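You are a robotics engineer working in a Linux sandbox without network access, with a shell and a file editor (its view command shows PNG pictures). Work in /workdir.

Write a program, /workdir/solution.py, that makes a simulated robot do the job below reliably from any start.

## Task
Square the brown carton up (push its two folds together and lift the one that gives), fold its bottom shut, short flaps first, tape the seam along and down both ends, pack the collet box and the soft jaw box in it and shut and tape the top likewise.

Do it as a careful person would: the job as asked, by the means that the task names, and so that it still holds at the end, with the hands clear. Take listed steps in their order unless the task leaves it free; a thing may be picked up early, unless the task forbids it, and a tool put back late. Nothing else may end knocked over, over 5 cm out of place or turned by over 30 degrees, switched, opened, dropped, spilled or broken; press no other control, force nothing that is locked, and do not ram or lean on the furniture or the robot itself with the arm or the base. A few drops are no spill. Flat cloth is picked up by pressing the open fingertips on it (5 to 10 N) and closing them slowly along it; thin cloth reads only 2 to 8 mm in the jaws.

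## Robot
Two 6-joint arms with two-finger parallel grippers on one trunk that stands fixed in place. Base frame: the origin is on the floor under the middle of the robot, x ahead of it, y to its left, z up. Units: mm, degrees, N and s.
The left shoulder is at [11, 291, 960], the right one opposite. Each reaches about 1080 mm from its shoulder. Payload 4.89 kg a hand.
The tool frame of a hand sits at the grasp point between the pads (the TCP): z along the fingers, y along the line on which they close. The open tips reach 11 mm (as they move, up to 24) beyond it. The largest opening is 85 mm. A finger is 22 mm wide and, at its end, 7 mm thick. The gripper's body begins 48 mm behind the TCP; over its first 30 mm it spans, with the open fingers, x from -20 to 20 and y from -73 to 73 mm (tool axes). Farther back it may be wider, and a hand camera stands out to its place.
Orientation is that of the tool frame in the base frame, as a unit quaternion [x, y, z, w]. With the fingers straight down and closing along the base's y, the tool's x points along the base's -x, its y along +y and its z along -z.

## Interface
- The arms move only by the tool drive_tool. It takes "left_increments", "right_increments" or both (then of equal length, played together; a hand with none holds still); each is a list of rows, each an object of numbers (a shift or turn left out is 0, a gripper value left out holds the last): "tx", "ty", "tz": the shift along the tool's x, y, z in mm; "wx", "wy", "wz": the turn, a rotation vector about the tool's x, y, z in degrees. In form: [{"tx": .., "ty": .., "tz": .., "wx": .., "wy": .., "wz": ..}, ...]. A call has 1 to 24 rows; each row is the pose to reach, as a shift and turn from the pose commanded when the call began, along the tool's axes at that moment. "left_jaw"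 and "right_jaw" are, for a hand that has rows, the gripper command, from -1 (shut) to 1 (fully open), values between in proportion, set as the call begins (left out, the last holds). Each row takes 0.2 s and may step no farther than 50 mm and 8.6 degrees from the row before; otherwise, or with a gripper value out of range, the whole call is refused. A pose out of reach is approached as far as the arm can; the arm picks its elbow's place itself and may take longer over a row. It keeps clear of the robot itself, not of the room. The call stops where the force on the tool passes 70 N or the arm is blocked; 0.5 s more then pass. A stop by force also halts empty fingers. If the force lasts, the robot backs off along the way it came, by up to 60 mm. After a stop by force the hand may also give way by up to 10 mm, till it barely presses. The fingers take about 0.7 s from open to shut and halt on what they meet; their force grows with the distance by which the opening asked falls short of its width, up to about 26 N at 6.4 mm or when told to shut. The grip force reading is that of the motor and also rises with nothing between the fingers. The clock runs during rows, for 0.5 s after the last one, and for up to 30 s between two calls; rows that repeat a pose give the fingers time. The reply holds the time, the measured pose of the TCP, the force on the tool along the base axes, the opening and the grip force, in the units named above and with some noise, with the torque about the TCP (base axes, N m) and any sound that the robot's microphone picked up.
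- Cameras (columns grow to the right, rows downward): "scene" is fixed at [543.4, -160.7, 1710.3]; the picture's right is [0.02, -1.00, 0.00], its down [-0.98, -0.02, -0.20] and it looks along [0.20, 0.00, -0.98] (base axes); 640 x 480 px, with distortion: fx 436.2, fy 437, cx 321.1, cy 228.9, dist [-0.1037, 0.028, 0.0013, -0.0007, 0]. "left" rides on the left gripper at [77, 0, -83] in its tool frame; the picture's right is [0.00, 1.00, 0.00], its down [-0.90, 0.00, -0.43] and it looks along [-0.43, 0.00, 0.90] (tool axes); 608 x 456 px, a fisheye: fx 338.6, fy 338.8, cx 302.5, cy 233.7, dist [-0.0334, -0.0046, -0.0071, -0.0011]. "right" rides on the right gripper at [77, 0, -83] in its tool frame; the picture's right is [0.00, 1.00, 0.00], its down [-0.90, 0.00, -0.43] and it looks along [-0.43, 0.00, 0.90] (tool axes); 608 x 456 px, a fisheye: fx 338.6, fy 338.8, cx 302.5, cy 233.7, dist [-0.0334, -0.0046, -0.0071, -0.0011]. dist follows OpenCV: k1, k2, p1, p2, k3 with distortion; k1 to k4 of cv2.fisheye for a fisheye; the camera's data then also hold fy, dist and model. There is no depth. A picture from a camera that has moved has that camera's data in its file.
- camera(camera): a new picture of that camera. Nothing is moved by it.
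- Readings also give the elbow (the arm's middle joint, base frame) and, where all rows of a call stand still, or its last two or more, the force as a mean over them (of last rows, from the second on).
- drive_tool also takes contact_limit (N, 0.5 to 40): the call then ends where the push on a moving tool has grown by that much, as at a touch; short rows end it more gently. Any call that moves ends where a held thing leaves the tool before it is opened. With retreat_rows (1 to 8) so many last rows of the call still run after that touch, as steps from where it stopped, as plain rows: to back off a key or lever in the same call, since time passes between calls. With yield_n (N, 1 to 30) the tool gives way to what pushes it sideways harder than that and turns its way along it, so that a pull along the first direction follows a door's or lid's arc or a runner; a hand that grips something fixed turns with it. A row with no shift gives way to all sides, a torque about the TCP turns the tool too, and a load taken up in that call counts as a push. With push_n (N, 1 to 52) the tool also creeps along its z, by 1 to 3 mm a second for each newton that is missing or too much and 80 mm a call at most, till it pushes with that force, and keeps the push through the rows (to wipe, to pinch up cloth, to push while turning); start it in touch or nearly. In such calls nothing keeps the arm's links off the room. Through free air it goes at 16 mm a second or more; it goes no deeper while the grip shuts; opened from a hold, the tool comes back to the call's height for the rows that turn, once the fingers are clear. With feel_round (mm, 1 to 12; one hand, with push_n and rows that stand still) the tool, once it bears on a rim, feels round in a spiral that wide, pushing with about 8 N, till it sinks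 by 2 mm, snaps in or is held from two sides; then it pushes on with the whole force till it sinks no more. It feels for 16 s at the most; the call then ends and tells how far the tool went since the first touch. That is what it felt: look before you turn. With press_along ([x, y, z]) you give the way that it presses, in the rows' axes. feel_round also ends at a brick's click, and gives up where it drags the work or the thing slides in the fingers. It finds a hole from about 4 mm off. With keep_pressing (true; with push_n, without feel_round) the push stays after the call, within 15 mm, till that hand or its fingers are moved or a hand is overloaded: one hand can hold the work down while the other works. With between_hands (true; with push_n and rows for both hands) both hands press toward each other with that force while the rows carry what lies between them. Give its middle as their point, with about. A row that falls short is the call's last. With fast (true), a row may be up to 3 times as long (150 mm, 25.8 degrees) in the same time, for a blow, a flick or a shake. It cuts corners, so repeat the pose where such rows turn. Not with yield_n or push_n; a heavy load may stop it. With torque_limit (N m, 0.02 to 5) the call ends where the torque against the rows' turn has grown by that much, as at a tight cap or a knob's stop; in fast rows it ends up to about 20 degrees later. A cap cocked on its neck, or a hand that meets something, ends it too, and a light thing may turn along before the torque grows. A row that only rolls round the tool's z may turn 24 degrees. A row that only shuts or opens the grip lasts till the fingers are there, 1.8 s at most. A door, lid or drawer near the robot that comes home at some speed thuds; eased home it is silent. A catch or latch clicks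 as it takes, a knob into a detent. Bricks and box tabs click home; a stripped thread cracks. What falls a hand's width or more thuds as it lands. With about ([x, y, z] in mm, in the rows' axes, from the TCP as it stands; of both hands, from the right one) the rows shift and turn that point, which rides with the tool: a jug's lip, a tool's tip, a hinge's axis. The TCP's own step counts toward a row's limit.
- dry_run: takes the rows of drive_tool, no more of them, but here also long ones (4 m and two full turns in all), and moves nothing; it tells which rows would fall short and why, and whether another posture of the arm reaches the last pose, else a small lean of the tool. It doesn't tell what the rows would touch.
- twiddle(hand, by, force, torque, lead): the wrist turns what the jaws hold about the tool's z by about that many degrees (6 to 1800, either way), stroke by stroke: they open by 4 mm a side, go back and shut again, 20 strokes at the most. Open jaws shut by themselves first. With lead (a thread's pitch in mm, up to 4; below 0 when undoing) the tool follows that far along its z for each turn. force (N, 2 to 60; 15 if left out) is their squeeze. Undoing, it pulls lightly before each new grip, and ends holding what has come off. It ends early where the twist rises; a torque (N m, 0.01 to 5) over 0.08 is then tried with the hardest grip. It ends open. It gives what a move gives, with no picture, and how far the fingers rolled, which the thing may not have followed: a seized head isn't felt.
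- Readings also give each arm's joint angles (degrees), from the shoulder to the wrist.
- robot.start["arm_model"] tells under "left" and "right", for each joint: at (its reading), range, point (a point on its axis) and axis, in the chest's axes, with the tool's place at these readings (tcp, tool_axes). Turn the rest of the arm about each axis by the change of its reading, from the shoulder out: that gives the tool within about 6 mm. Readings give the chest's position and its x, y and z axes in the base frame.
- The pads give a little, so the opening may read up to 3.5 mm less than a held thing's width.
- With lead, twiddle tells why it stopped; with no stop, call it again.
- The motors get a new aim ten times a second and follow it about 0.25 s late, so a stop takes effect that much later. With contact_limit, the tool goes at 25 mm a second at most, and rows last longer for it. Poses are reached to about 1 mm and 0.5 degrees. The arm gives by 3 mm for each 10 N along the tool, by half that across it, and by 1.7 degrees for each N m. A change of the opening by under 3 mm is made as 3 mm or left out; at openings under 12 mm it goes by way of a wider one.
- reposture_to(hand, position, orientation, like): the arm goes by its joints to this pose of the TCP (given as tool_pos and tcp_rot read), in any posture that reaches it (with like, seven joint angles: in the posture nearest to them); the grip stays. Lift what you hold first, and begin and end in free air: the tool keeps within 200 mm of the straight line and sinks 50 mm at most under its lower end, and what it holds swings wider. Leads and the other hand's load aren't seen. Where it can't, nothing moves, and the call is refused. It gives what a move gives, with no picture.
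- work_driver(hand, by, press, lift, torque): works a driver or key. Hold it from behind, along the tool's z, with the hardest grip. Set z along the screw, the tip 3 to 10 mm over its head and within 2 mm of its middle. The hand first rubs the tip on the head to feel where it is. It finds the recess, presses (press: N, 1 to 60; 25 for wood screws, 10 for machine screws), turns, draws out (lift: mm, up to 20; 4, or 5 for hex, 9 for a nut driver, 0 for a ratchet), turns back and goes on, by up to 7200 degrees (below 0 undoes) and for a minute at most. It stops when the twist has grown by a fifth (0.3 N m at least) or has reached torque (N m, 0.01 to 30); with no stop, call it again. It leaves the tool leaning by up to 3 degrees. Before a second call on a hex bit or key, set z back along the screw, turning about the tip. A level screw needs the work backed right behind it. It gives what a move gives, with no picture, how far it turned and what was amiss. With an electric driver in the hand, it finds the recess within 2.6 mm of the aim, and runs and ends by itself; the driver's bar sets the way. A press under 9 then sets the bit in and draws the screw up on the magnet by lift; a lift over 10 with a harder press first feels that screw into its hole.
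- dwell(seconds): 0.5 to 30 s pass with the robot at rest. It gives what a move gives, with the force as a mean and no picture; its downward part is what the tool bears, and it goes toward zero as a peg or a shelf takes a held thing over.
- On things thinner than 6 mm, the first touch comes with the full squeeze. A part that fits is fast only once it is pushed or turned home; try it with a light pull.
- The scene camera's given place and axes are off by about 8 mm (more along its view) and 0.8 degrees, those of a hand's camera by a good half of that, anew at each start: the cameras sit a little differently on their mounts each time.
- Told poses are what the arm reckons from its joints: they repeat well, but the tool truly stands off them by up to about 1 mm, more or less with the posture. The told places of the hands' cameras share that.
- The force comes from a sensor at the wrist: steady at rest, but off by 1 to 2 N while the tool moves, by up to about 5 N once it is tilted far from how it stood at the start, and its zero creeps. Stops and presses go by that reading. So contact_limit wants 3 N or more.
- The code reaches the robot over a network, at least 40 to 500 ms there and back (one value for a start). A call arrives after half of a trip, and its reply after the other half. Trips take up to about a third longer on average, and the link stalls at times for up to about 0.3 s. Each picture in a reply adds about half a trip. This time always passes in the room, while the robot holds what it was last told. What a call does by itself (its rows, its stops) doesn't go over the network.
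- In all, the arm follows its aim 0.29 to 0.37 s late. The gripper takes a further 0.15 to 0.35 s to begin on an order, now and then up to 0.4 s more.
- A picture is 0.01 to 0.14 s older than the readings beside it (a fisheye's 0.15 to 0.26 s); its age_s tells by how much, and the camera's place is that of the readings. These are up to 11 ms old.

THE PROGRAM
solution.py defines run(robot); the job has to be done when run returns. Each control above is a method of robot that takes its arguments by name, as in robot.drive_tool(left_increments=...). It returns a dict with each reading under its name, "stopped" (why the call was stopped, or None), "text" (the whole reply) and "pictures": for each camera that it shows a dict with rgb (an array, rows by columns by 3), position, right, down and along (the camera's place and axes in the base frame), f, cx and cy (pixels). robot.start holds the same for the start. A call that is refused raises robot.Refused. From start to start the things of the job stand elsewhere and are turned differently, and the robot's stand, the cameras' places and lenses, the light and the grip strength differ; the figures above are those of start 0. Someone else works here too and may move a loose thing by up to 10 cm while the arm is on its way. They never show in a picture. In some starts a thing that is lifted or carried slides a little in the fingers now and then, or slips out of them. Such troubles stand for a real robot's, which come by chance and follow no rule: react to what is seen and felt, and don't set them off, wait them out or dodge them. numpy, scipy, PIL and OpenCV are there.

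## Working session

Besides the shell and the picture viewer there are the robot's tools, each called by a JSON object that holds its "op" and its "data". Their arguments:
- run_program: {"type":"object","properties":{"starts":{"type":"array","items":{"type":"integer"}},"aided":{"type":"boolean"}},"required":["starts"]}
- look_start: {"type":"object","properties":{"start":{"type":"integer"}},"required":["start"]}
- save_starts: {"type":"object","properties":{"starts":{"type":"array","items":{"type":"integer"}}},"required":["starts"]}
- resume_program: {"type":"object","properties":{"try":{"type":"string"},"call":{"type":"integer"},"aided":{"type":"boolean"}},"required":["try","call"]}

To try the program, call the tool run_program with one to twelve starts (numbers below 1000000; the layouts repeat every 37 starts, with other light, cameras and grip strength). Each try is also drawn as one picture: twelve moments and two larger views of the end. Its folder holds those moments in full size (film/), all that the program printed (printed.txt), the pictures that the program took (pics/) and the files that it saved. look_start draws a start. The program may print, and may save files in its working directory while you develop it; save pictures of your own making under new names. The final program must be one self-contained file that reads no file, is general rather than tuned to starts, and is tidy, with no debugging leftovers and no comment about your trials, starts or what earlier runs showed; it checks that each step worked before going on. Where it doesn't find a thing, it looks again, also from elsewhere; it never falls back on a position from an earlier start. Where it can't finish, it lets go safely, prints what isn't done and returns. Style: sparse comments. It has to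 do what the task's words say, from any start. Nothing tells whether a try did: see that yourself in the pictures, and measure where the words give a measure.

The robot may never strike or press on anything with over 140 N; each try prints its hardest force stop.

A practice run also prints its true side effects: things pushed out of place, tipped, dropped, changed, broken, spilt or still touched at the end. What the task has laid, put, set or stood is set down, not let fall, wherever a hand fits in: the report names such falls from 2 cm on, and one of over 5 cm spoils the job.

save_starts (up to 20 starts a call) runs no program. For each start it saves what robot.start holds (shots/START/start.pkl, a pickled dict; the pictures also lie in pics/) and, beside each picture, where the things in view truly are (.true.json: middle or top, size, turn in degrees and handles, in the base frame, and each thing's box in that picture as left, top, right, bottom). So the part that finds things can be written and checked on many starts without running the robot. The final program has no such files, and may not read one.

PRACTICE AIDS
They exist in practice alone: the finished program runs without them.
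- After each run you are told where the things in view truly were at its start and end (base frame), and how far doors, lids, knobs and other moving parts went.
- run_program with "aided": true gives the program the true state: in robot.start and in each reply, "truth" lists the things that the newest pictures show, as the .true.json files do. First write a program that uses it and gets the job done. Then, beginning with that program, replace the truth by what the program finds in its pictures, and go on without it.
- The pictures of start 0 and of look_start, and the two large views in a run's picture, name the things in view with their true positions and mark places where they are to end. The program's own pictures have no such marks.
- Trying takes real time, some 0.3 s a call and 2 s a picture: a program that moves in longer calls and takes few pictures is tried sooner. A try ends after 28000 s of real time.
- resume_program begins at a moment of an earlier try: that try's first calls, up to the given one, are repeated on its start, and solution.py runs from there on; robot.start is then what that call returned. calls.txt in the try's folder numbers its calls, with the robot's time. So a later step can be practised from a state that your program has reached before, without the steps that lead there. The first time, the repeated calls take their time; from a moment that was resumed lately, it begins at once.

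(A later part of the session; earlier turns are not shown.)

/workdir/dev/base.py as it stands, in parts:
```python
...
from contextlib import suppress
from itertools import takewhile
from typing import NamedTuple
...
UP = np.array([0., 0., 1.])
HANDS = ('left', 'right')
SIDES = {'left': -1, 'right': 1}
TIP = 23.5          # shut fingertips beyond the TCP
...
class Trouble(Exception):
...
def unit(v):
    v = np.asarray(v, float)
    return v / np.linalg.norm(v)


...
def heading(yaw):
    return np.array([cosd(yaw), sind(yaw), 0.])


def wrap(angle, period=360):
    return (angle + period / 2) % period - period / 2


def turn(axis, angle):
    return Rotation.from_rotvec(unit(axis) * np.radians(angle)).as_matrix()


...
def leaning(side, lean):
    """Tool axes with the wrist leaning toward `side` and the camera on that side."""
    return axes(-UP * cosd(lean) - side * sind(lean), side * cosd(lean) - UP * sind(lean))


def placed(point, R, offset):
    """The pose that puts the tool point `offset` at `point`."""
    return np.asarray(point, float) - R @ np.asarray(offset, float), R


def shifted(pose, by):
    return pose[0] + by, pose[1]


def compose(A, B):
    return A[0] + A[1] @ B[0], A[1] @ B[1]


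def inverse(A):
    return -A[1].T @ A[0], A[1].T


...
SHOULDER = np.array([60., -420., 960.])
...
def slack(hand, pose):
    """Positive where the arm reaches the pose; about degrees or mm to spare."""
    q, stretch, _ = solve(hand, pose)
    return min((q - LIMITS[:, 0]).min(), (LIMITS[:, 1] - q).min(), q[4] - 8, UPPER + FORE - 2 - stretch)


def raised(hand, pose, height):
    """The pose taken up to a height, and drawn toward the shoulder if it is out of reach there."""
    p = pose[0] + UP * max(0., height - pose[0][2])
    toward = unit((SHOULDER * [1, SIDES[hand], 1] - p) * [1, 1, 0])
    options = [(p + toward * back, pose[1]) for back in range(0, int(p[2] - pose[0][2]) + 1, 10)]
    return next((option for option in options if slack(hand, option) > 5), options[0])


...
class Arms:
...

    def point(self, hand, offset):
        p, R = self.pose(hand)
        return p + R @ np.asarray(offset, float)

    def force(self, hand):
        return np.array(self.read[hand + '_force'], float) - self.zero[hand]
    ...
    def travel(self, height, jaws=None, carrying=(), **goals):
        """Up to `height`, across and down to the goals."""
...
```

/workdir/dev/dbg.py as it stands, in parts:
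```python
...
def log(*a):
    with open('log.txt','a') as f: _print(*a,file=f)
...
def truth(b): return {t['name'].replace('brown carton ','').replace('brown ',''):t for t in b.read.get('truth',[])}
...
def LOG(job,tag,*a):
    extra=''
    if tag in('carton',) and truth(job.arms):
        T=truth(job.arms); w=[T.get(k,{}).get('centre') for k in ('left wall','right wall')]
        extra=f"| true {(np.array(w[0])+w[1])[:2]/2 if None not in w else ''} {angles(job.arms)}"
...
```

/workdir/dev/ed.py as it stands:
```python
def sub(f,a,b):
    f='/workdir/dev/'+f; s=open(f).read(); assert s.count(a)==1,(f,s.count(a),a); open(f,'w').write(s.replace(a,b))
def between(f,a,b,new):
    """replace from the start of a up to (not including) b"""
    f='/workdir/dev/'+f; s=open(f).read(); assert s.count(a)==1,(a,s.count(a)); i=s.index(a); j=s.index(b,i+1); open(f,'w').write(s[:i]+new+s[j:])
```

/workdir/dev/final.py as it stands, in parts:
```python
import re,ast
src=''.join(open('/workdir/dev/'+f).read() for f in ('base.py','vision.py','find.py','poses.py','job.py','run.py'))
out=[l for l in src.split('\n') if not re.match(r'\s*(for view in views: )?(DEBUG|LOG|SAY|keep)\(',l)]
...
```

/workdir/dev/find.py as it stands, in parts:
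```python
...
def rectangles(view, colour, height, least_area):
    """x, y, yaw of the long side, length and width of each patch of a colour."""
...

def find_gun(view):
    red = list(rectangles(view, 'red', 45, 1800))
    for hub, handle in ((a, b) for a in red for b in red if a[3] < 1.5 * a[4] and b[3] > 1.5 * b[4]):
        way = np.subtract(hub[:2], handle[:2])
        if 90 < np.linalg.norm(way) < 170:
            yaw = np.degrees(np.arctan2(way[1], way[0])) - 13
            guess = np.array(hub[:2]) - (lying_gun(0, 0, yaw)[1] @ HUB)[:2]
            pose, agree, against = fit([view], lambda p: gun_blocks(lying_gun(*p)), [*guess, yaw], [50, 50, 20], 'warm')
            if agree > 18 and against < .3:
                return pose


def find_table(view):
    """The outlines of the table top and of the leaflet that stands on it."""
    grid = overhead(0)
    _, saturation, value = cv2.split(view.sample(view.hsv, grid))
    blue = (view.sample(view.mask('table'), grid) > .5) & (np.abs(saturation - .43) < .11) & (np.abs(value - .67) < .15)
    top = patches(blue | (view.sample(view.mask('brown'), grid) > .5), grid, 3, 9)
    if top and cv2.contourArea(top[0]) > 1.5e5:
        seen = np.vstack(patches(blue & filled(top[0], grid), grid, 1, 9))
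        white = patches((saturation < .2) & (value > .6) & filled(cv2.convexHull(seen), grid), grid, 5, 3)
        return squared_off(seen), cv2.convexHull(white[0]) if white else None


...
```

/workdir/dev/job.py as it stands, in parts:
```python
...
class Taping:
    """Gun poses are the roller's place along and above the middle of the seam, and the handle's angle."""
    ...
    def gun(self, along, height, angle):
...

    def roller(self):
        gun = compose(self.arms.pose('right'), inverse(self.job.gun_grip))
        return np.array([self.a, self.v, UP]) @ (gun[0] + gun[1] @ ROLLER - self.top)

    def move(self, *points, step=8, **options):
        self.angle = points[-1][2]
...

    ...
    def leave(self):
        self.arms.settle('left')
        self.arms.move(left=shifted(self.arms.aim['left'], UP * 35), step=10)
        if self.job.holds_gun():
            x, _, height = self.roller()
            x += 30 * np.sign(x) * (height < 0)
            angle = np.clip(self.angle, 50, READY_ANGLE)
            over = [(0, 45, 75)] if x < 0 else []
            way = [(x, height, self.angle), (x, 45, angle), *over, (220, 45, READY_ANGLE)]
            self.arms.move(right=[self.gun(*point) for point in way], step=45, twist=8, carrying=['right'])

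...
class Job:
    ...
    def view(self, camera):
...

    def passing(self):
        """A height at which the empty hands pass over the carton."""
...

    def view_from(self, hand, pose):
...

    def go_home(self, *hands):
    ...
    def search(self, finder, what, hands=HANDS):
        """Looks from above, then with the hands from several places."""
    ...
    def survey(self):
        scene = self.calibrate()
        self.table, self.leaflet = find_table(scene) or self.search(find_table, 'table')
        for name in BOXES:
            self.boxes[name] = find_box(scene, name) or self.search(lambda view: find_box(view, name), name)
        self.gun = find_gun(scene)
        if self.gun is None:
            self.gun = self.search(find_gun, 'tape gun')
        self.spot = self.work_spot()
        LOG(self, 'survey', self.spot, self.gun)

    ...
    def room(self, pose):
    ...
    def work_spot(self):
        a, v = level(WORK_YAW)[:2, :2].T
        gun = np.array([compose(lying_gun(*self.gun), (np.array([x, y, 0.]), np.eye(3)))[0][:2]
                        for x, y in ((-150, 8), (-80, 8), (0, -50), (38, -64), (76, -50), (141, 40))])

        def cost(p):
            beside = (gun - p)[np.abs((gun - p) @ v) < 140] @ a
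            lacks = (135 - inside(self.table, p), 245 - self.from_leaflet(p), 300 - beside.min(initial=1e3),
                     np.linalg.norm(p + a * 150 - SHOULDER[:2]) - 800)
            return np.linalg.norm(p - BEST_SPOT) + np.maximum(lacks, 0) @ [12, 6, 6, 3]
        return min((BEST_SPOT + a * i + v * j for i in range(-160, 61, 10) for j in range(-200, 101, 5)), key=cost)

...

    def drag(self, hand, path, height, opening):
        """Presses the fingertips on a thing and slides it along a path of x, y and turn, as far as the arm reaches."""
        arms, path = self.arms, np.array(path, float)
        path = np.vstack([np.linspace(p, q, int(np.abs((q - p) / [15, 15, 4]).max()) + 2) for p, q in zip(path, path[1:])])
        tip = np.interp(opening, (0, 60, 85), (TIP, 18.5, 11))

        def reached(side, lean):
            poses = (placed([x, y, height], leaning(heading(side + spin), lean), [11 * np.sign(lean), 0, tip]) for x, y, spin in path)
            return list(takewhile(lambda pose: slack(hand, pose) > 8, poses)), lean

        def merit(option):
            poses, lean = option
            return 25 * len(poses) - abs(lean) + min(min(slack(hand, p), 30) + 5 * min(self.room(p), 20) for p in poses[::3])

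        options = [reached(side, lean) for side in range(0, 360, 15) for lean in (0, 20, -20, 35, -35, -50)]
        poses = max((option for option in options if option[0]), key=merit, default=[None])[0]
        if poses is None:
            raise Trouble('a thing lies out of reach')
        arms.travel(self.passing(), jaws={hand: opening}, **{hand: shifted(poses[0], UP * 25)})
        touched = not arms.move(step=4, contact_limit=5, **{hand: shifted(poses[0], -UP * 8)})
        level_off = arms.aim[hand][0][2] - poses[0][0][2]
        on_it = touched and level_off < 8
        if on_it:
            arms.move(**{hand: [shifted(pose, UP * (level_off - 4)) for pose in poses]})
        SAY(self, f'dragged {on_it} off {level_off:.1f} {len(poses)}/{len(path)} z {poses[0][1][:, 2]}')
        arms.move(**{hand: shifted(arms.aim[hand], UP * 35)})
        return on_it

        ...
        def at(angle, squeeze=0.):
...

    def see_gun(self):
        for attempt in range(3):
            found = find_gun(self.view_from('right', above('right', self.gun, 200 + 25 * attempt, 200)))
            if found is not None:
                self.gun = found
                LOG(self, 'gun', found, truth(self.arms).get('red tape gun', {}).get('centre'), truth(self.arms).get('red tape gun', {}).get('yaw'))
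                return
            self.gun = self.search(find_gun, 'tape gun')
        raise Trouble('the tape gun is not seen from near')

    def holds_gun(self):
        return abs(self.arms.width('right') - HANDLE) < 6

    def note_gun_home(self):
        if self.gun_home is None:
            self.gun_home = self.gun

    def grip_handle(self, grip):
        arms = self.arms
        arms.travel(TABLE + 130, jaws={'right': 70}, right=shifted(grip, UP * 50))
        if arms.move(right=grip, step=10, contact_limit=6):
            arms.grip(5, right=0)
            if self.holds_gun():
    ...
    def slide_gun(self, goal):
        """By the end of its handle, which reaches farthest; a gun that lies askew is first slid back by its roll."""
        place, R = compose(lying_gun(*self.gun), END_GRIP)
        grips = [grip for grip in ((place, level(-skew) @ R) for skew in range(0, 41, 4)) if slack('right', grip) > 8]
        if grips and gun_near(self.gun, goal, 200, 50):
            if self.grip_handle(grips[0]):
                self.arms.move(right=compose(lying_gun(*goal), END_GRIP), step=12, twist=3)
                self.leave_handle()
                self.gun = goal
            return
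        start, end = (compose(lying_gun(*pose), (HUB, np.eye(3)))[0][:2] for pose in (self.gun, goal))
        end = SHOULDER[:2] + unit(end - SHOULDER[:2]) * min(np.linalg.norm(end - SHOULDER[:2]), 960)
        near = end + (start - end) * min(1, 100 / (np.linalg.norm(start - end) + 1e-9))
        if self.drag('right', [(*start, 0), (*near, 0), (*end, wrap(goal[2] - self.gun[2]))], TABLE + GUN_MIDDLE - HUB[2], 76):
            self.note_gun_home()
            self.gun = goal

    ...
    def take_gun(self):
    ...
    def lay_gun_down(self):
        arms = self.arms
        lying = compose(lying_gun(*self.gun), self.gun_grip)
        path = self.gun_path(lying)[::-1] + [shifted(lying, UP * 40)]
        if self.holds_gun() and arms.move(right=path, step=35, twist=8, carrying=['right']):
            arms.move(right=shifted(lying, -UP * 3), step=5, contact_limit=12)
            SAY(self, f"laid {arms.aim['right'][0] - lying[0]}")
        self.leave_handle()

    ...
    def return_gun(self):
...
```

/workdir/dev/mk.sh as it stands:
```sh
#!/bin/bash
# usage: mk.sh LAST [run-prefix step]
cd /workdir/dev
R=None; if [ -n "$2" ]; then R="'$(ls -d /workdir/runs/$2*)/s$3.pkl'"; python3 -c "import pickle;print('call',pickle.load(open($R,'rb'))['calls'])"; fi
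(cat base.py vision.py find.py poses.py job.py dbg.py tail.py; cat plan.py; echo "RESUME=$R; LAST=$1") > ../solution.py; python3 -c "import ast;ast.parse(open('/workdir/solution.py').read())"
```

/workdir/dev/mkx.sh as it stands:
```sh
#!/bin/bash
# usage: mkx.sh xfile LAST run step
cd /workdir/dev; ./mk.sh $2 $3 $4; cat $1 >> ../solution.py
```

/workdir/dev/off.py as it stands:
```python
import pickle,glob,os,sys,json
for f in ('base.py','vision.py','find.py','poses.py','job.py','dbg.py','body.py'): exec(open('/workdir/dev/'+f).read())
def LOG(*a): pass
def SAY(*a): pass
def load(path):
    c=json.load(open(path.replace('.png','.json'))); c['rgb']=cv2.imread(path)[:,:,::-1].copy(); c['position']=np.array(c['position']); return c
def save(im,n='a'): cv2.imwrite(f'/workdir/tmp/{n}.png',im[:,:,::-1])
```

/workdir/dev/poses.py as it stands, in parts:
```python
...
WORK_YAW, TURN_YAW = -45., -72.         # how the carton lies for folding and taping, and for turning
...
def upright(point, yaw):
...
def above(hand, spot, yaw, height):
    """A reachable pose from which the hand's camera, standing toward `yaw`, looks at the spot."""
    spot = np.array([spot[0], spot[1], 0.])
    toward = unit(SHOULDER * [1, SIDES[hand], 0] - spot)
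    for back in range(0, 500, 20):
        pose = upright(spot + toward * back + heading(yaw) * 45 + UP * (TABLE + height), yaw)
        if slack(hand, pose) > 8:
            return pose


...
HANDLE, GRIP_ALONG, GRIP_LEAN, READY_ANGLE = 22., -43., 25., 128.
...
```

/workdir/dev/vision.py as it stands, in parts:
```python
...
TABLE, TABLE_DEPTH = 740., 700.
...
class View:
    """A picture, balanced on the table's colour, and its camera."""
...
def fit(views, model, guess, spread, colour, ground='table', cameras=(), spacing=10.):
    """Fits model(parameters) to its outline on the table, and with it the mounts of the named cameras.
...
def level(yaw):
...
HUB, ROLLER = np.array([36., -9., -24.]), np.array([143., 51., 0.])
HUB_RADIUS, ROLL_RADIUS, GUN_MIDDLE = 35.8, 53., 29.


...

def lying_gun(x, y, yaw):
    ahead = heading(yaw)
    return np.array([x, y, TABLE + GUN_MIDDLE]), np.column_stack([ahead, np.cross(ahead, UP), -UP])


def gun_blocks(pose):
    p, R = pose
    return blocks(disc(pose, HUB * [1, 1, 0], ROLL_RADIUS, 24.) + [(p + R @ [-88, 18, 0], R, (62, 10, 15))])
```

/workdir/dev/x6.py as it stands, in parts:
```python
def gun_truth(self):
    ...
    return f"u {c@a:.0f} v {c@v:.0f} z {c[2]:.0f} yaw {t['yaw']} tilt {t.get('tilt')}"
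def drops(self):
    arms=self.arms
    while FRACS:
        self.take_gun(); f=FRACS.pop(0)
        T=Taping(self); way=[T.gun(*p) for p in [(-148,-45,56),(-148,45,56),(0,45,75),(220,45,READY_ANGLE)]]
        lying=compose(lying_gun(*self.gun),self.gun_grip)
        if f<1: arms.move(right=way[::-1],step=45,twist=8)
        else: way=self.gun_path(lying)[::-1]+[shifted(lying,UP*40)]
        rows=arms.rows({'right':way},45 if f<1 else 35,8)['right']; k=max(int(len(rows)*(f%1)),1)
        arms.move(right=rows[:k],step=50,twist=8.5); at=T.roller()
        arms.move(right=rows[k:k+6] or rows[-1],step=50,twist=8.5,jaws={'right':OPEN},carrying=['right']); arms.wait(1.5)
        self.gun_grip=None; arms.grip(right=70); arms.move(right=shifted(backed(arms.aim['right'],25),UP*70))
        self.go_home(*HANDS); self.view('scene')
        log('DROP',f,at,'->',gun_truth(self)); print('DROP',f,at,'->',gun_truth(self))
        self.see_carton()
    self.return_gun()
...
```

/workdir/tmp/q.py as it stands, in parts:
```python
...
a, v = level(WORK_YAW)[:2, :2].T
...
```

```bash
cd /workdir; cat runs/046_start204/log.txt | cut -c1-150 | head; ls runs/046_start204/pics/*scene.png | head -3; cp $(ls runs/046_start204/pics/*scene.png | head -1) tmp/a.png
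```

```text
== 6 turn_over call 193
gun t445 n196 [ 954.8 -326.4   67.1] [955.0, -327.0, 769.0] 67.0 
grip t466 n204 [-40.1  25.5   0.8   0.2] 36 0.0 {'yaw': 136.0, 'tilt': 90} 
DROP 1.1 [202.9 -23.2 -17.9] -> unseen
carton t490 n216 1 [ 634.  -111.4  -35.7   86.3   85.8   90.    90.3   90. ] 76 0.15 | true [ 635. -111.] lw=88 c=[591, -168, 861] y=-36 t=90
TROUBLE t530 n240 the tape gun is not in sight 
carton t547 n250 1 [ 634.5 -111.3  -35.7   86.    87.2   90.    90.7   90. ] 93 0.1 | true [ 635. -111.] lw=88 c=[591, -168, 861] y=-36 t=90
TROUBLE t588 n274 the tape gun is not in sight 
carton t604 n284 1 [ 633.8 -111.4  -35.8   86.5   87.9   90.    90.3   90. ] 87 0.08 | true [ 635. -111.] lw=88 c=[591, -168, 861] y=-36 t=90
TROUBLE t645 n308 the tape gun is not in sight 
runs/046_start204/pics/253_scene.png
runs/046_start204/pics/263_scene.png
runs/046_start204/pics/288_scene.png
```

View /workdir/runs/046_start204/film.png

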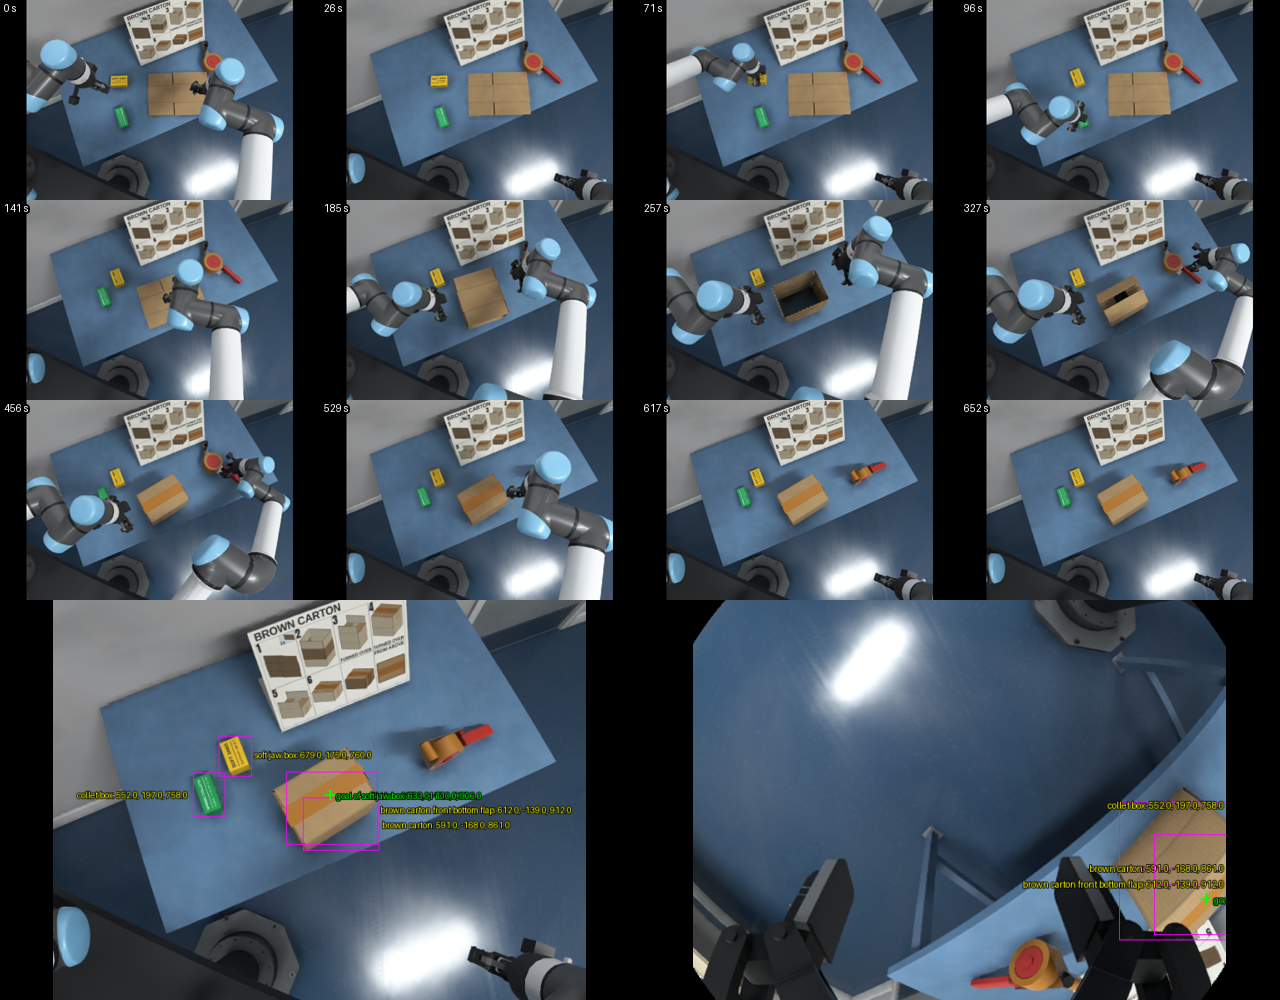

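```bash
cd /workdir; ls runs/046_start204/pics/*.png | head -14 | xargs -n1 basename | tr '\n' ' '; python3 - <<'E'
import cv2,glob,numpy as np
P=sorted(glob.glob('/workdir/runs/046_start204/pics/*_right.png'))
ims=[cv2.imread(p) for p in P[3:7]]
s=cv2.imread('/workdir/runs/046_start204/pics/253_scene.png')
ims[3]=cv2.resize(s[:456,:608],(608,456))
cv2.imwrite('/workdir/tmp/a.png',np.vstack([np.hstack(ims[:2]),np.hstack(ims[2:])]))
print(P[3:7])
E
```

```text
233_right.png 236_right.png 245_right.png 253_scene.png 257_left.png 258_right.png 261_right.png 263_scene.png 266_left.png 269_left.png 272_left.png 276_right.png 279_right.png 283_right.png ['/workdir/runs/046_start204/pics/258_right.png', '/workdir/runs/046_start204/pics/261_right.png', '/workdir/runs/046_start204/pics/276_right.png', '/workdir/runs/046_start204/pics/279_right.png']
```

View /workdir/tmp/a.png

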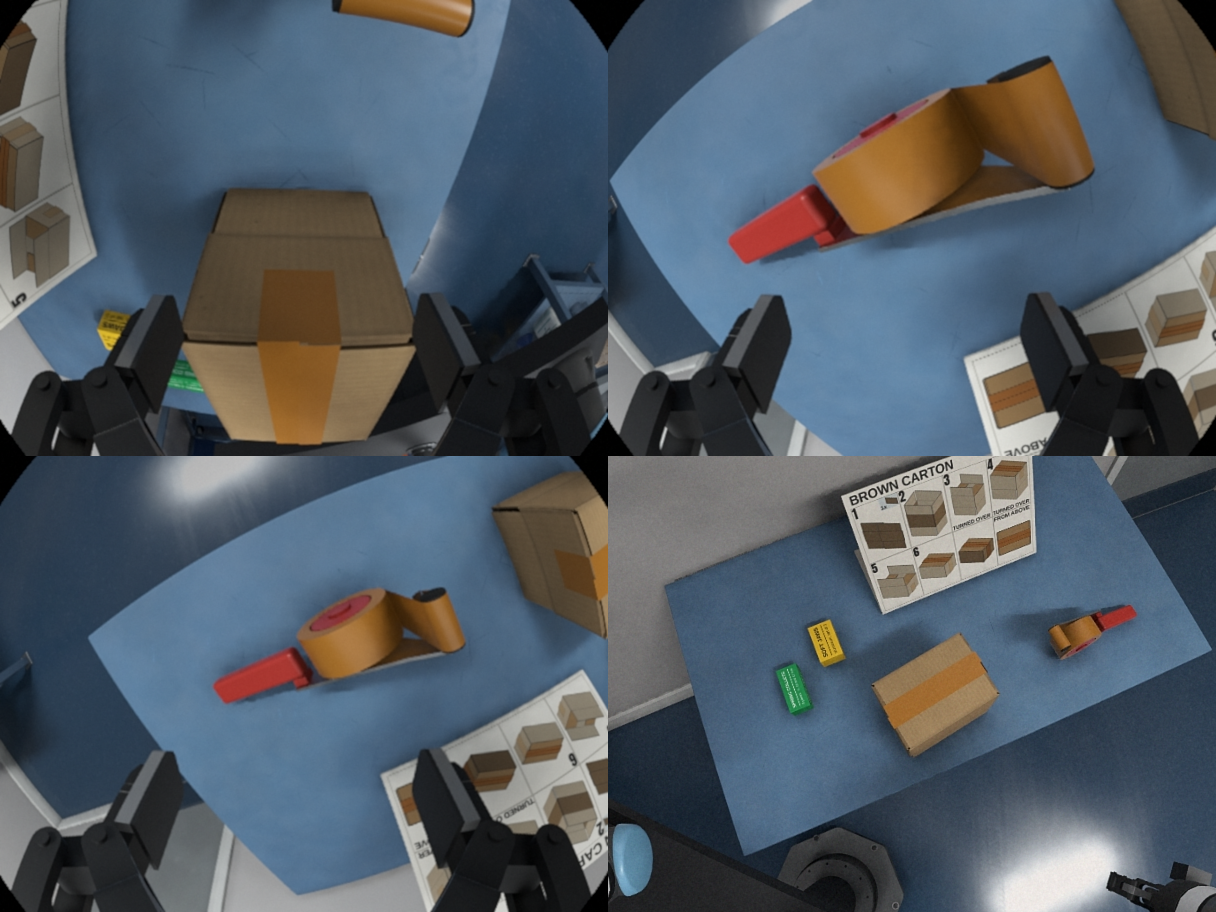

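```bash
cd /workdir/dev; python3 - <<'E'
exec(open('/workdir/dev/ed.py').read())
between('vision.py','def lying_gun(x, y, yaw):','def gun_blocks','''def lying_gun(x, y, yaw, rest='side'):
    roll, pitch, height = RESTS[rest]
    return np.array([x, y, TABLE + height]), level(yaw) @ turn([0, -1, 0], pitch) @ turn([1, 0, 0], roll)


''')
sub('vision.py',"HUB_RADIUS, ROLL_RADIUS, GUN_MIDDLE = 35.8, 53., 29.\n","""HUB_RADIUS, ROLL_RADIUS, GRASP = 35.8, 53., np.array([-88., 18., 0.])
RESTS = {       # the ways it can lie: turn about the handle, rise of the nose, height
    'side': (180, 0, 29.), 'wrong side': (0, 0, 27.), 'roll': (90, 22, 48.), 'roller': (-90, 7, 45.)}
""")
sub('vision.py',"[(p + R @ [-88, 18, 0], R, (62, 10, 15))])","[(p + R @ GRASP, R, (62, 10, 15)), (p + R @ ROLLER, R, (11, 11, 24))])")
between('find.py','def find_gun(view):','def find_table','''def find_gun(view):
    """x, y, yaw, and what it rests on."""
    fits = []
    for x, y, way, length, width in rectangles(view, 'red', 35, 1500):
        for yaw, rest in product((way, way + 180), RESTS) if length > 1.5 * width else ():
            guess = [x, y] - (lying_gun(0, 0, yaw, rest)[1] @ GRASP)[:2]
            pose, agree, against = fit([view], lambda p: gun_blocks(lying_gun(*p, rest)), [*guess, yaw], [50, 50, 20], 'warm')
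            if agree > 18 and against < .35:
                fits.append((agree * (1 - against), np.array([*pose[:2], wrap(pose[2])]), rest))
    FITS[:] = fits
    return max(fits, key=lambda f: f[0])[1:] if fits else None


''')
sub('base.py','import takewhile','import product, takewhile')
E
cat > ../tmp/fg.py <<'E'
exec(open('/workdir/dev/off.py').read())
import time
FITS=[]
def one(p,mounts):
    v=View(os.path.basename(p)[:-4].split('_')[1],load(p),mounts); t=time.time(); r=find_gun(v)
    return r,sorted([(round(f[0]),f[2]) for f in FITS],reverse=True)[:3],round(time.time()-t,1)
if sys.argv[1]=='shots':
    for d in sorted(glob.glob('/workdir/shots/*')):
        T={t['name']:t for t in (lambda j: j if isinstance(j,list) else j['things'])(json.load(open(glob.glob(d+'/pics/*scene.true.json')[0])))}.get('red tape gun')
        r=one(glob.glob(d+'/pics/*scene.png')[0],{c:np.zeros(6) for c in ('scene',)+HANDS})
        print(os.path.basename(d),T and r[0] and (r[0][0]-[*T['centre'][:2],T['yaw']]).round(),r[1],end=' | ')
else:
    run=sys.argv[1]; st=pickle.load(open(sorted(glob.glob(f'/workdir/runs/{run}/s*.pkl'))[-1],'rb'))
    for k in sys.argv[2].split(','):
        for p in glob.glob(f'/workdir/runs/{run}/pics/{k}_*.png'): print(os.path.basename(p),*one(p,st['mounts']))
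E
python3 ../tmp/fg.py 046_start204 233,253,261,263,266,269,276,279,283; python3 ../tmp/fg.py 045_start203 507;  python3 ../tmp/fg.py 045_start137 433,442,511,524; python3 ../tmp/fg.py shots | cut -c1-2500
```

```text
233_right.png None [] 0.0
253_scene.png (array([ 924.9, -376.6,  139.5]), 'roll') [(53, 'roll')] 1.3
261_right.png None [] 1.3
263_scene.png (array([ 925.1, -376.7,  139.5]), 'roll') [(51, 'roll')] 0.8
266_left.png None [] 0.0
269_left.png None [] 0.0
276_right.png (array([ 922.9, -379.7,  140.1]), 'roll') [(43, 'roll')] 0.8
279_right.png (array([ 925.1, -379.5,  140.2]), 'roll') [(44, 'roll')] 0.8
283_right.png (array([ 921.9, -377.2,  140.2]), 'roll') [(37, 'roll')] 0.8
507_right.png (array([1080.2, -247.1,  167.2]), 'side') [(59, 'side')] 0.8
433_right.png None [] 0.2
442_right.png (array([1014.3, -435.1,   52.9]), 'side') [(49, 'side')] 1.0
511_right.png (array([ 964.3, -315.7,  123.1]), 'side') [(46, 'side')] 0.9
524_right.png (array([ 963. , -313.8,  122.9]), 'side') [(45, 'side')] 0.9
0 None [(49, 'side'), (37, 'roll')] | 1 None [(51, 'side'), (41, 'roll')] | 10 None [(43, 'side')] | 11 None [(49, 'side'), (37, 'roll')] | 12 None [] | 13 None [(59, 'side'), (37, 'roll')] | 14 None [(55, 'side')] | 15 None [(42, 'side'), (29, 'roll')] | 16 None [(51, 'side')] | 17 None [(52, 'side')] | 18 None [(50, 'side')] | 19 None [] | 2 None [(42, 'side')] | 20 [-14.  19.   1.] [(57, 'side'), (35, 'roll')] | 21 None [(53, 'side')] | 22 None [(31, 'side'), (25, 'roll')] | 23 None [(56, 'side')] | 24 None [(66, 'side'), (31, 'roll')] | 25 None [(56, 'side')] | 26 None [(54, 'side'), (40, 'roll')] | 27 None [] | 28 None [(54, 'side'), (41, 'roll')] | 29 None [(46, 'side')] | 3 None [(59, 'side')] | 30 None [(58, 'side'), (38, 'roll')] | 31 None [(53, 'side'), (18,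 'roll')] | 32 None [(49, 'side')] | 33 None [(41, 'side')] | 34 None [(59, 'side')] | 35 None [(41, 'side')] | 36 None [(42, 'side'), (32, 'roll')] | 4 [ 5.  1. -1.] [(50, 'side')] | 5 None [] | 6 None [] | 7 [ -9. -22.  -1.] [(50, 'side'), (36, 'roll')] | 8 None [(47, 'side'), (37, 'roll')] | 9 None [(41, 'side')] | 
```

```bash
cd /workdir/dev; python3 - <<'E'
exec(open('/workdir/dev/ed.py').read())
sub('find.py',"    FITS[:] = fits\n","")
sub('job.py',"""        self.gun = find_gun(scene)
        if self.gun is None:
            self.gun = self.search(find_gun, 'tape gun')
""","""        self.gun, _ = find_gun(scene) or self.search(find_gun, 'tape gun')
""")
between('job.py','    def drag(self, hand','        arms.travel(self.passing(), jaws={hand: opening}','''    def stroke(self, hand, path, height, opening):
        """Poses that take the fingertips along a path of x, y and turn, as far as the arm reaches."""
        path = np.array(path, float)
        path = np.vstack([np.linspace(p, q, int(np.abs((q - p) / [15, 15, 4]).max()) + 2) for p, q in zip(path, path[1:])])
        tip = np.interp(opening, (0, 60, 85), (TIP, 18.5, 11))

        def reached(side, lean):
            poses = (placed([x, y, height], leaning(heading(side + spin), lean), [11 * np.sign(lean), 0, tip]) for x, y, spin in path)
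            return list(takewhile(lambda pose: slack(hand, pose) > 8, poses)), lean

        def merit(option):
            poses, lean = option
            return 25 * len(poses) - abs(lean) + min(min(slack(hand, p), 30) + 5 * min(self.room(p), 20) for p in poses[::3])

        options = [reached(side, lean) for side in range(0, 360, 15) for lean in (0, 20, -20, 35, -35, -50)]
        if not any(poses for poses, _ in options):
            raise Trouble('a thing lies out of reach')
        return max((option for option in options if option[0]), key=merit)[0]

    def drag(self, hand, path, height, opening):
        """Presses the fingertips on a thing and slides it. False if it was not there."""
        arms, poses = self.arms, self.stroke(hand, path, height, opening)
''')
between('job.py','    def see_gun(self):','    def holds_gun(self)','''    def see_gun(self):
        for attempt in range(6):
            found = find_gun(self.view_from('right', above('right', self.gun, 200 + 25 * (attempt % 3), 230 + 50 * (attempt % 3))))
            self.gun, rest = found or self.search(find_gun, 'tape gun')
            LOG(self, 'gun', found, truth(self.arms).get('red tape gun', {}).get('centre'), truth(self.arms).get('red tape gun', {}).get('yaw'))
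            if found and rest == 'side':
                return
            if found and rest != 'wrong side':
                self.tip_gun(rest)
        raise Trouble('the tape gun is not seen lying on its side')

    def tip_gun(self, rest):
        """Pushes a gun that stands on edge over onto its side."""
        arms, pose = self.arms, lying_gun(*self.gun, rest)
        start, end = (compose(pose, (HUB * [1, 1, 0] + [0, 0, z], np.eye(3)))[0] for z in (-50, 45))
        poses = self.stroke('right', [(*start[:2], 0), (*end[:2], 0)], start[2] + 30, 0)
        arms.travel(self.passing(), jaws={'right': 0}, right=shifted(poses[0], UP * 60))
        if arms.move(right=poses[0], step=8, contact_limit=6):
            arms.move(right=poses, contact_limit=15)
        arms.move(right=shifted(arms.aim['right'], UP * 50))

''')
sub('job.py',"{len(poses)}/{len(path)} z","{len(poses)} z")
sub('x6.py',"""        self.go_home(*HANDS); self.view('scene')
        log('DROP',f,at,'->',gun_truth(self)); print('DROP',f,at,'->',gun_truth(self))
""","""        self.go_home(*HANDS); r=find_gun(self.view('scene')); a,v=level(WORK_YAW)[:2,:2].T
        r=r and (np.array([(r[0][:2]-self.carton.xy)@a,(r[0][:2]-self.carton.xy)@v,r[0][2]]).round(),r[1])
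        log('DROP',f,at,'->',r,gun_truth(self)); print('DROP',f,at.round(),'->',r)
""")
E
cp x6.py ../tmp/x.py; echo "FRACS=[1.3,1.5,.9,1.2,1.7,.75,.6,.45,.3]; OPEN=26" >> ../tmp/x.py; ./mkx.sh ../tmp/x.py 7 045_start204 6; sed -i 's/^def drops(self):/def drops(self):/' x6.py
```

```text
call 193
```

{"op": "resume_program", "data": {"try": "046_start204", "call": 216, "aided": true}}

```text
start 204: the program ran to its end; ended at 592 s after 33 calls; force stops 0; side effects: none; picture: runs/047_start204/film.png
truly, at the start (base frame, mm): brown carton middle [699.0, -109.0, 742.0], turned -67.0 degrees; collet box middle [488.0, 60.0, 758.0], turned -138.0 degrees; brown carton inside top [658.0, -127.0, 813.0], turned -67.0 degrees; soft jaw box middle [664.0, 155.0, 760.0], turned -66.0 degrees; brown carton back bottom flap middle [676.0, -272.0, 751.0], turned to 0.0 degrees (shut 90.0, open 0.0); brown carton back wall middle [755.0, -237.0, 751.0], turned to 178.0 degrees (shut 90.0, open 0.0); brown carton back top flap middle [834.0, -203.0, 751.0], turned to 0.0 degrees (shut 90.0, open 0.0); brown carton front bottom flap middle [620.0, -143.0, 742.0], turned to 0.0 degrees (shut 90.0, open 0.0); brown carton left bottom flap middle [612.0, -114.0, 748.0], turned to 0.0 degrees (shut 90.0, open 0.0); brown carton left wall middle [687.0, -81.0, 748.0], turned to 2.0 degrees (shut 90.0, open 0.0); brown carton front top flap middle [778.0, -75.0, 742.0], turned to 0.0 degrees (shut 90.0, open 0.0); brown carton left top flap middle [763.0, -48.0, 748.0], turned to 0.0 degrees (shut 90.0, open 0.0); red tape gun middle [953.0, -328.0, 769.0], turned 67.0 degrees
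truly, at the end (base frame, mm): brown carton middle [591.0, -168.0, 861.0], turned -36.0 degrees; collet box middle [552.0, 197.0, 758.0], turned 45.0 degrees; brown carton inside top [633.0, -110.0, 906.0], turned -36.0 degrees; soft jaw box middle [679.0, 175.0, 760.0], turned 45.0 degrees; brown carton right wall middle [717.0, -171.0, 861.0], turned to 88.2 degrees (shut 90.0, open 0.0); brown carton right bottom flap middle [689.0, -150.0, 908.0], turned to 90.0 degrees (shut 90.0, open 0.0); brown carton right top flap middle [717.0, -172.0, 779.0], turned to -0.0 degrees (shut 90.0, open 0.0); red tape gun middle [1139.0, -301.0, 769.0], turned 68.0 degrees; brown carton front bottom flap middle [612.0, -139.0, 912.0], turned to 90.3 degrees (shut 90.0, open 0.0); brown carton back bottom flap middle [658.0, -83.0, 912.0], turned to 90.3 degrees (shut 90.0, open 0.0); brown carton back wall middle [679.0, -55.0, 861.0], turned to 91.8 degrees (shut 90.0, open 0.0); leaflet middle [1017.0, 9.0, 873.0], turned -44.0 degrees; brown carton front top flap middle [591.0, -168.0, 775.0], turned to 0.9 degrees (shut 90.0, open 0.0); brown carton left bottom flap middle [581.0, -73.0, 908.0], turned to 91.0 degrees (shut 90.0, open 0.0); brown carton back top flap middle [679.0, -55.0, 775.0], turned to 0.7 degrees (shut 90.0, open 0.0)
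truly, parts that move: brown carton back bottom flap turns from 90 (shut) to 0 (open) degrees: 0 at the start, 0 to 90.3 on the way, 90.3 at the end; brown carton back wall turns from 90 (shut) to 0 (open) degrees: 178 at the start, 91.8 to 178 on the way, 91.8 at the end; brown carton back top flap turns from 90 (shut) to 0 (open) degrees: 0 at the start, 0 to 0.7 on the way, 0.7 at the end; brown carton front bottom flap turns from 90 (shut) to 0 (open) degrees: 0 at the start, 0 to 90.3 on the way, 90.3 at the end; brown carton left bottom flap turns from 90 (shut) to 0 (open) degrees: 0 at the start, 0 to 91 on the way, 91 at the end; brown carton left wall turns from 90 (shut) to 0 (open) degrees: 2 at the start, 2 to 88.2 on the way, 88.2 at the end; brown carton front top flap turns from 90 (shut) to 0 (open) degrees: 0 at the start, 0 to 0.9 on the way, 0.9 at the end; brown carton left top flap turns from 90 (shut) to 0 (open) degrees: 0 at the start, 0 to 0 on the way, 0 at the end
GAVE UP in turn_over NameError("name 'GUN_MIDDLE' is not defined")
```

```bash
cd /workdir; cut -c1-170 runs/047_start204/log.txt | head -20; grep -n GUN_MIDDLE dev/*.py | grep -v job_
```

```text
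== 6 turn_over call 193
gun t503 n198 None None None 
gun t510 n201 (array([ 923.1, -379.5,  140.3]), 'roll') [923.0, -379.0, 789.0] 140.0 
gun t541 n210 (array([ 970.4, -331.8,  118.6]), 'roll') [971.0, -332.0, 789.0] 118.0 
gun t572 n219 (array([1036.3, -306.2,   93. ]), 'roll') [1037.0, -306.0, 789.0] 92.0 
gun t592 n226 (array([1136.9, -299.5,   68.6]), 'side') [1139.0, -301.0, 769.0] 68.0 
Traceback (most recent call last):
  File "solution.py", line 1585, in run
    f=job.attempt(getattr(job,step))
  File "solution.py", line 1527, in attempt
    return step()
  File "solution.py", line 1601, in drops
    self.take_gun(); f=FRACS.pop(0)
    ~~~~~~~~~~~~~^^
  File "solution.py", line 1461, in take_gun
    self.slide_gun(goal)
    ~~~~~~~~~~~~~~^^^^^^
  File "solution.py", line 1420, in slide_gun
    if self.drag('right', [(*start, 0), (*near, 0), (*end, wrap(goal[2] - self.gun[2]))], TABLE + GUN_MIDDLE - HUB[2], 76):
                                                                                                  ^^^^^^^^^^
dev/job.py:691:        if self.drag('right', [(*start, 0), (*near, 0), (*end, wrap(goal[2] - self.gun[2]))], TABLE + GUN_MIDDLE - HUB[2], 76):
```

```bash
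cd /workdir/dev; python3 - <<'E'
exec(open('/workdir/dev/ed.py').read())
sub('job.py',"TABLE + GUN_MIDDLE - HUB[2], 76)","start[2], 76)")
sub('job.py',"""        start, end = (compose(lying_gun(*pose), (HUB, np.eye(3)))[0][:2] for pose in (self.gun, goal))
        end = SHOULDER[:2] + unit(end - SHOULDER[:2]) * min(np.linalg.norm(end - SHOULDER[:2]), 960)
        near = end + (start - end) * min(1, 100 / (np.linalg.norm(start - end) + 1e-9))
        if self.drag('right', [(*start, 0), (*near, 0), (*end, wrap(goal[2] - self.gun[2]))], start[2], 76):
""","""        start, end = (located(lying_gun(*pose), HUB) for pose in (self.gun, goal))
        end = toward(SHOULDER[:2], end[:2], 960)
        path = [(*start[:2], 0), (*toward(end, start[:2], 100), 0), (*end, wrap(goal[2] - self.gun[2]))]
        if self.drag('right', path, start[2], 76):
""")
sub('job.py',"(compose(pose, (HUB * [1, 1, 0] + [0, 0, z], np.eye(3)))[0] for z in (-50, 45))","(located(pose, [*HUB[:2], z]) for z in (-50, 40))")
sub('job.py',"start[2] + 30, 0)","start[2] + 27, 0)")
sub('job.py',"            arms.move(right=poses, contact_limit=15)\n","            arms.move(right=shifted(poses[-1], UP * 40), step=10, contact_limit=15)\n")
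sub('job.py','"""Pushes a gun that stands on edge over onto its side."""','"""Tips a gun that stands on edge onto its side; a level push would only slide it."""')
sub('job.py',"""        gun = np.array([compose(lying_gun(*self.gun), (np.array([x, y, 0.]), np.eye(3)))[0][:2]
""","""        gun = np.array([located(lying_gun(*self.gun), [x, y, 0])[:2]
""")
sub('job.py',"""        gun = compose(self.arms.pose('right'), inverse(self.job.gun_grip))
        return np.array([self.a, self.v, UP]) @ (gun[0] + gun[1] @ ROLLER - self.top)""","""        gun = compose(self.arms.pose('right'), inverse(self.job.gun_grip))
        return np.array([self.a, self.v, UP]) @ (located(gun, ROLLER) - self.top)""")
sub('base.py',"def shifted(pose, by):",'''def located(pose, point):
    return pose[0] + pose[1] @ np.asarray(point, float)


def toward(start, goal, most):
    return start + (goal - start) * min(1., most / (np.linalg.norm(goal - start) + 1e-9))


def shifted(pose, by):''')
sub('base.py',"""    toward = unit((SHOULDER * [1, SIDES[hand], 1] - p) * [1, 1, 0])
    options = [(p + toward * back""","""    inward = unit((SHOULDER * [1, SIDES[hand], 1] - p) * [1, 1, 0])
    options = [(p + inward * back""")
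sub('poses.py',"    toward = unit(SHOULDER * [1, SIDES[hand], 0] - spot)\n","")
sub('poses.py',"upright(spot + toward * back + heading","upright(toward(spot, SHOULDER * [1, SIDES[hand], 0], back) + heading")
sub('base.py',"""    def point(self, hand, offset):
        p, R = self.pose(hand)
        return p + R @ np.asarray(offset, float)

""","")
sub('job.py',"200 + 25 * (attempt % 3), 230 + 50 * (attempt % 3))","200 + 25 * (attempt % 3), 260 + 35 * (attempt % 3))")
E
grep -n "\.point(" base.py job.py find.py poses.py dbg.py; cp x6.py ../tmp/x.py; echo "FRACS=[1.3,1.5,.9,1.2,1.7,.75,.6,.45,.3]; OPEN=26" >> ../tmp/x.py; ./mkx.sh ../tmp/x.py 7 045_start204 6; python3 ../tmp/dr.py 2>&1 | tail -5 | cut -c1-200
```

```text
call 193
36 [-50.   0. -36.] ['0 34 z [ 0.   0.3 -0.9]'] 0.6
see_gun/view_from {'sR': (-61, 31, None)}
slide_gun/drag {'sR': (5, 11, None)}
slide_gun {'sR': (-77, 31, None)}
slide_gun/leave_handle/leave_handle {'sR': (-82, 31, None)}
```

{"op": "resume_program", "data": {"try": "046_start204", "call": 216, "aided": true}}

```text
start 204: the program ran to its end; ended at 759 s after 135 calls; force stops 0; side effects: carton gun on the floor; picture: runs/048_start204/film.png
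truly, at the start (base frame, mm): brown carton middle [699.0, -109.0, 742.0], turned -67.0 degrees; collet box middle [488.0, 60.0, 758.0], turned -138.0 degrees; brown carton inside top [658.0, -127.0, 813.0], turned -67.0 degrees; soft jaw box middle [664.0, 155.0, 760.0], turned -66.0 degrees; brown carton back bottom flap middle [676.0, -272.0, 751.0], turned to 0.0 degrees (shut 90.0, open 0.0); brown carton back wall middle [755.0, -237.0, 751.0], turned to 178.0 degrees (shut 90.0, open 0.0); brown carton back top flap middle [834.0, -203.0, 751.0], turned to 0.0 degrees (shut 90.0, open 0.0); brown carton front bottom flap middle [620.0, -143.0, 742.0], turned to 0.0 degrees (shut 90.0, open 0.0); brown carton left bottom flap middle [612.0, -114.0, 748.0], turned to 0.0 degrees (shut 90.0, open 0.0); brown carton left wall middle [687.0, -81.0, 748.0], turned to 2.0 degrees (shut 90.0, open 0.0); brown carton front top flap middle [778.0, -75.0, 742.0], turned to 0.0 degrees (shut 90.0, open 0.0); brown carton left top flap middle [763.0, -48.0, 748.0], turned to 0.0 degrees (shut 90.0, open 0.0); red tape gun middle [953.0, -328.0, 769.0], turned 67.0 degrees
truly, at the end (base frame, mm): brown carton middle [591.0, -168.0, 861.0], turned -36.0 degrees; collet box middle [552.0, 197.0, 758.0], turned 45.0 degrees; brown carton inside top [633.0, -110.0, 906.0], turned -36.0 degrees; soft jaw box middle [679.0, 175.0, 760.0], turned 45.0 degrees; brown carton front bottom flap middle [612.0, -139.0, 912.0], turned to 90.3 degrees (shut 90.0, open 0.0)
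truly, parts that move: brown carton back bottom flap turns from 90 (shut) to 0 (open) degrees: 0 at the start, 0 to 90.3 on the way, 90.3 at the end; brown carton back wall turns from 90 (shut) to 0 (open) degrees: 178 at the start, 91.8 to 178 on the way, 91.8 at the end; brown carton back top flap turns from 90 (shut) to 0 (open) degrees: 0 at the start, 0 to 0.7 on the way, 0.7 at the end; brown carton front bottom flap turns from 90 (shut) to 0 (open) degrees: 0 at the start, 0 to 90.3 on the way, 90.3 at the end; brown carton left bottom flap turns from 90 (shut) to 0 (open) degrees: 0 at the start, 0 to 91 on the way, 91 at the end; brown carton left wall turns from 90 (shut) to 0 (open) degrees: 2 at the start, 2 to 88.2 on the way, 88.2 at the end; brown carton front top flap turns from 90 (shut) to 0 (open) degrees: 0 at the start, 0 to 0.9 on the way, 0.9 at the end; brown carton left top flap turns from 90 (shut) to 0 (open) degrees: 0 at the start, 0 to 0 on the way, 0 at the end
DROP 1.3 [191.   1.   6.] -> None
TROUBLE 636.7 the tape gun is not in sight
TROUBLE 693.9 the tape gun is not in sight
TROUBLE 751.4 the tape gun is not in sight
GAVE UP in turn_over the tape gun is not in sight
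```

```bash
cd /workdir; cut -c1-170 runs/048_start204/log.txt | head -14; ls runs/048_start204/film; awk '$2>575 && $2<600' runs/048_start204/calls.txt
```

```text
== 6 turn_over call 193
gun t497 n196 (array([ 923.3, -379.8,  139.8]), 'roll') [923.0, -379.0, 789.0] 140.0 
gun t525 n205 (array([ 999.4, -302. ,  114.5]), 'side') [1001.0, -302.0, 769.0] 114.0 
  dragged True off 0.5 15 z [ 0.3 -0.1 -0.9] t537 L [-1.1  0.5 -0.1] R [-0.8  0.9  6.5] lw=88 c=[591, -168, 861] y=-36 t=90
gun t544 n212 (array([ 960. , -323.7,   74.7]), 'side') [961.0, -324.0, 769.0] 74.0 
grip t566 n220 [-39.4  25.6   0.8   0.5] 36 0.0 {'yaw': 136.0, 'tilt': 90} 
  MSG t 582.9 heard thud
DROP 1.3 [190.6   1.4   5.6] -> None unseen
poor t592 n232 [ 634.2 -111.6] -35.55 93 0.21 
carton t592 n232 1 [ 634.2 -111.6  -35.6   86.2   89.2   90.    90.8   90. ] 93 0.21 | true [ 635. -111.] lw=88 c=[591, -168, 861] y=-36 t=90
TROUBLE t637 n256 the tape gun is not in sight 
carton t653 n266 1 [ 634.5 -111.4  -35.8   86.1   89.2   90.    90.8   90. ] 76 0.1 | true [ 635. -111.] lw=88 c=[591, -168, 861] y=-36 t=90
TROUBLE t694 n290 the tape gun is not in sight 
carton t710 n300 1 [ 635.  -111.4  -35.6   85.9   89.3   90.    90.8   90. ] 85 0.11 | true [ 635. -111.] lw=88 c=[591, -168, 861] y=-36 t=90
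00_490s.png
01_521s.png
02_552s.png
03_583s.png
04_583s.png
05_609s.png
06_641s.png
07_644s.png
08_666s.png
09_701s.png
10_723s.png
11_759s.png
247 575.8 s drive_tool
248 577.2 s drive_tool
249 582.9 s drive_tool
250 583.1 s camera
251 588.7 s drive_tool
252 591.1 s drive_tool
253 592.2 s dwell
254 592.4 s camera
255 592.6 s camera
```

```bash
cd /workdir/dev; python3 - <<'E'
exec(open('/workdir/dev/ed.py').read())
sub('job.py',"        if self.holds_gun() and arms.move(right=path","        if arms.width('right') > 8 and arms.move(right=path")
sub('job.py',"        if self.job.holds_gun():\n            x, _, height","        if self.arms.width('right') > 8:\n            x, _, height")
E
cat > x7.py <<'E'

def cycles(self):
    arms=self.arms
    while COUNT:
        COUNT.pop(); self.take_gun()
        T=Taping(self); way=[T.gun(*p) for p in [(-148,-45,56),(-148,45,56),(0,45,75),(220,45,READY_ANGLE)]]
        if arms.move(right=way[::-1],step=45,twist=8,carrying=['right']): arms.move(right=way,step=45,twist=8,carrying=['right'])
        log('CYCLE',len(COUNT),arms.width('right'),T.roller())
        self.lay_gun_down()
    self.return_gun()
Job.turn_over=Job.finish=cycles
def DEBUG(arms,reply,_D=DEBUG):
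    _D(arms,reply)
    if reply['stopped'] and 'left the tool' in reply['stopped']: log('   at',arms.pose('right')[0],arms.pose('right')[1][:,2])
COUNT=[0]*14
E
./mkx.sh x7.py 7 045_start137 6
```

```text
call 221
```

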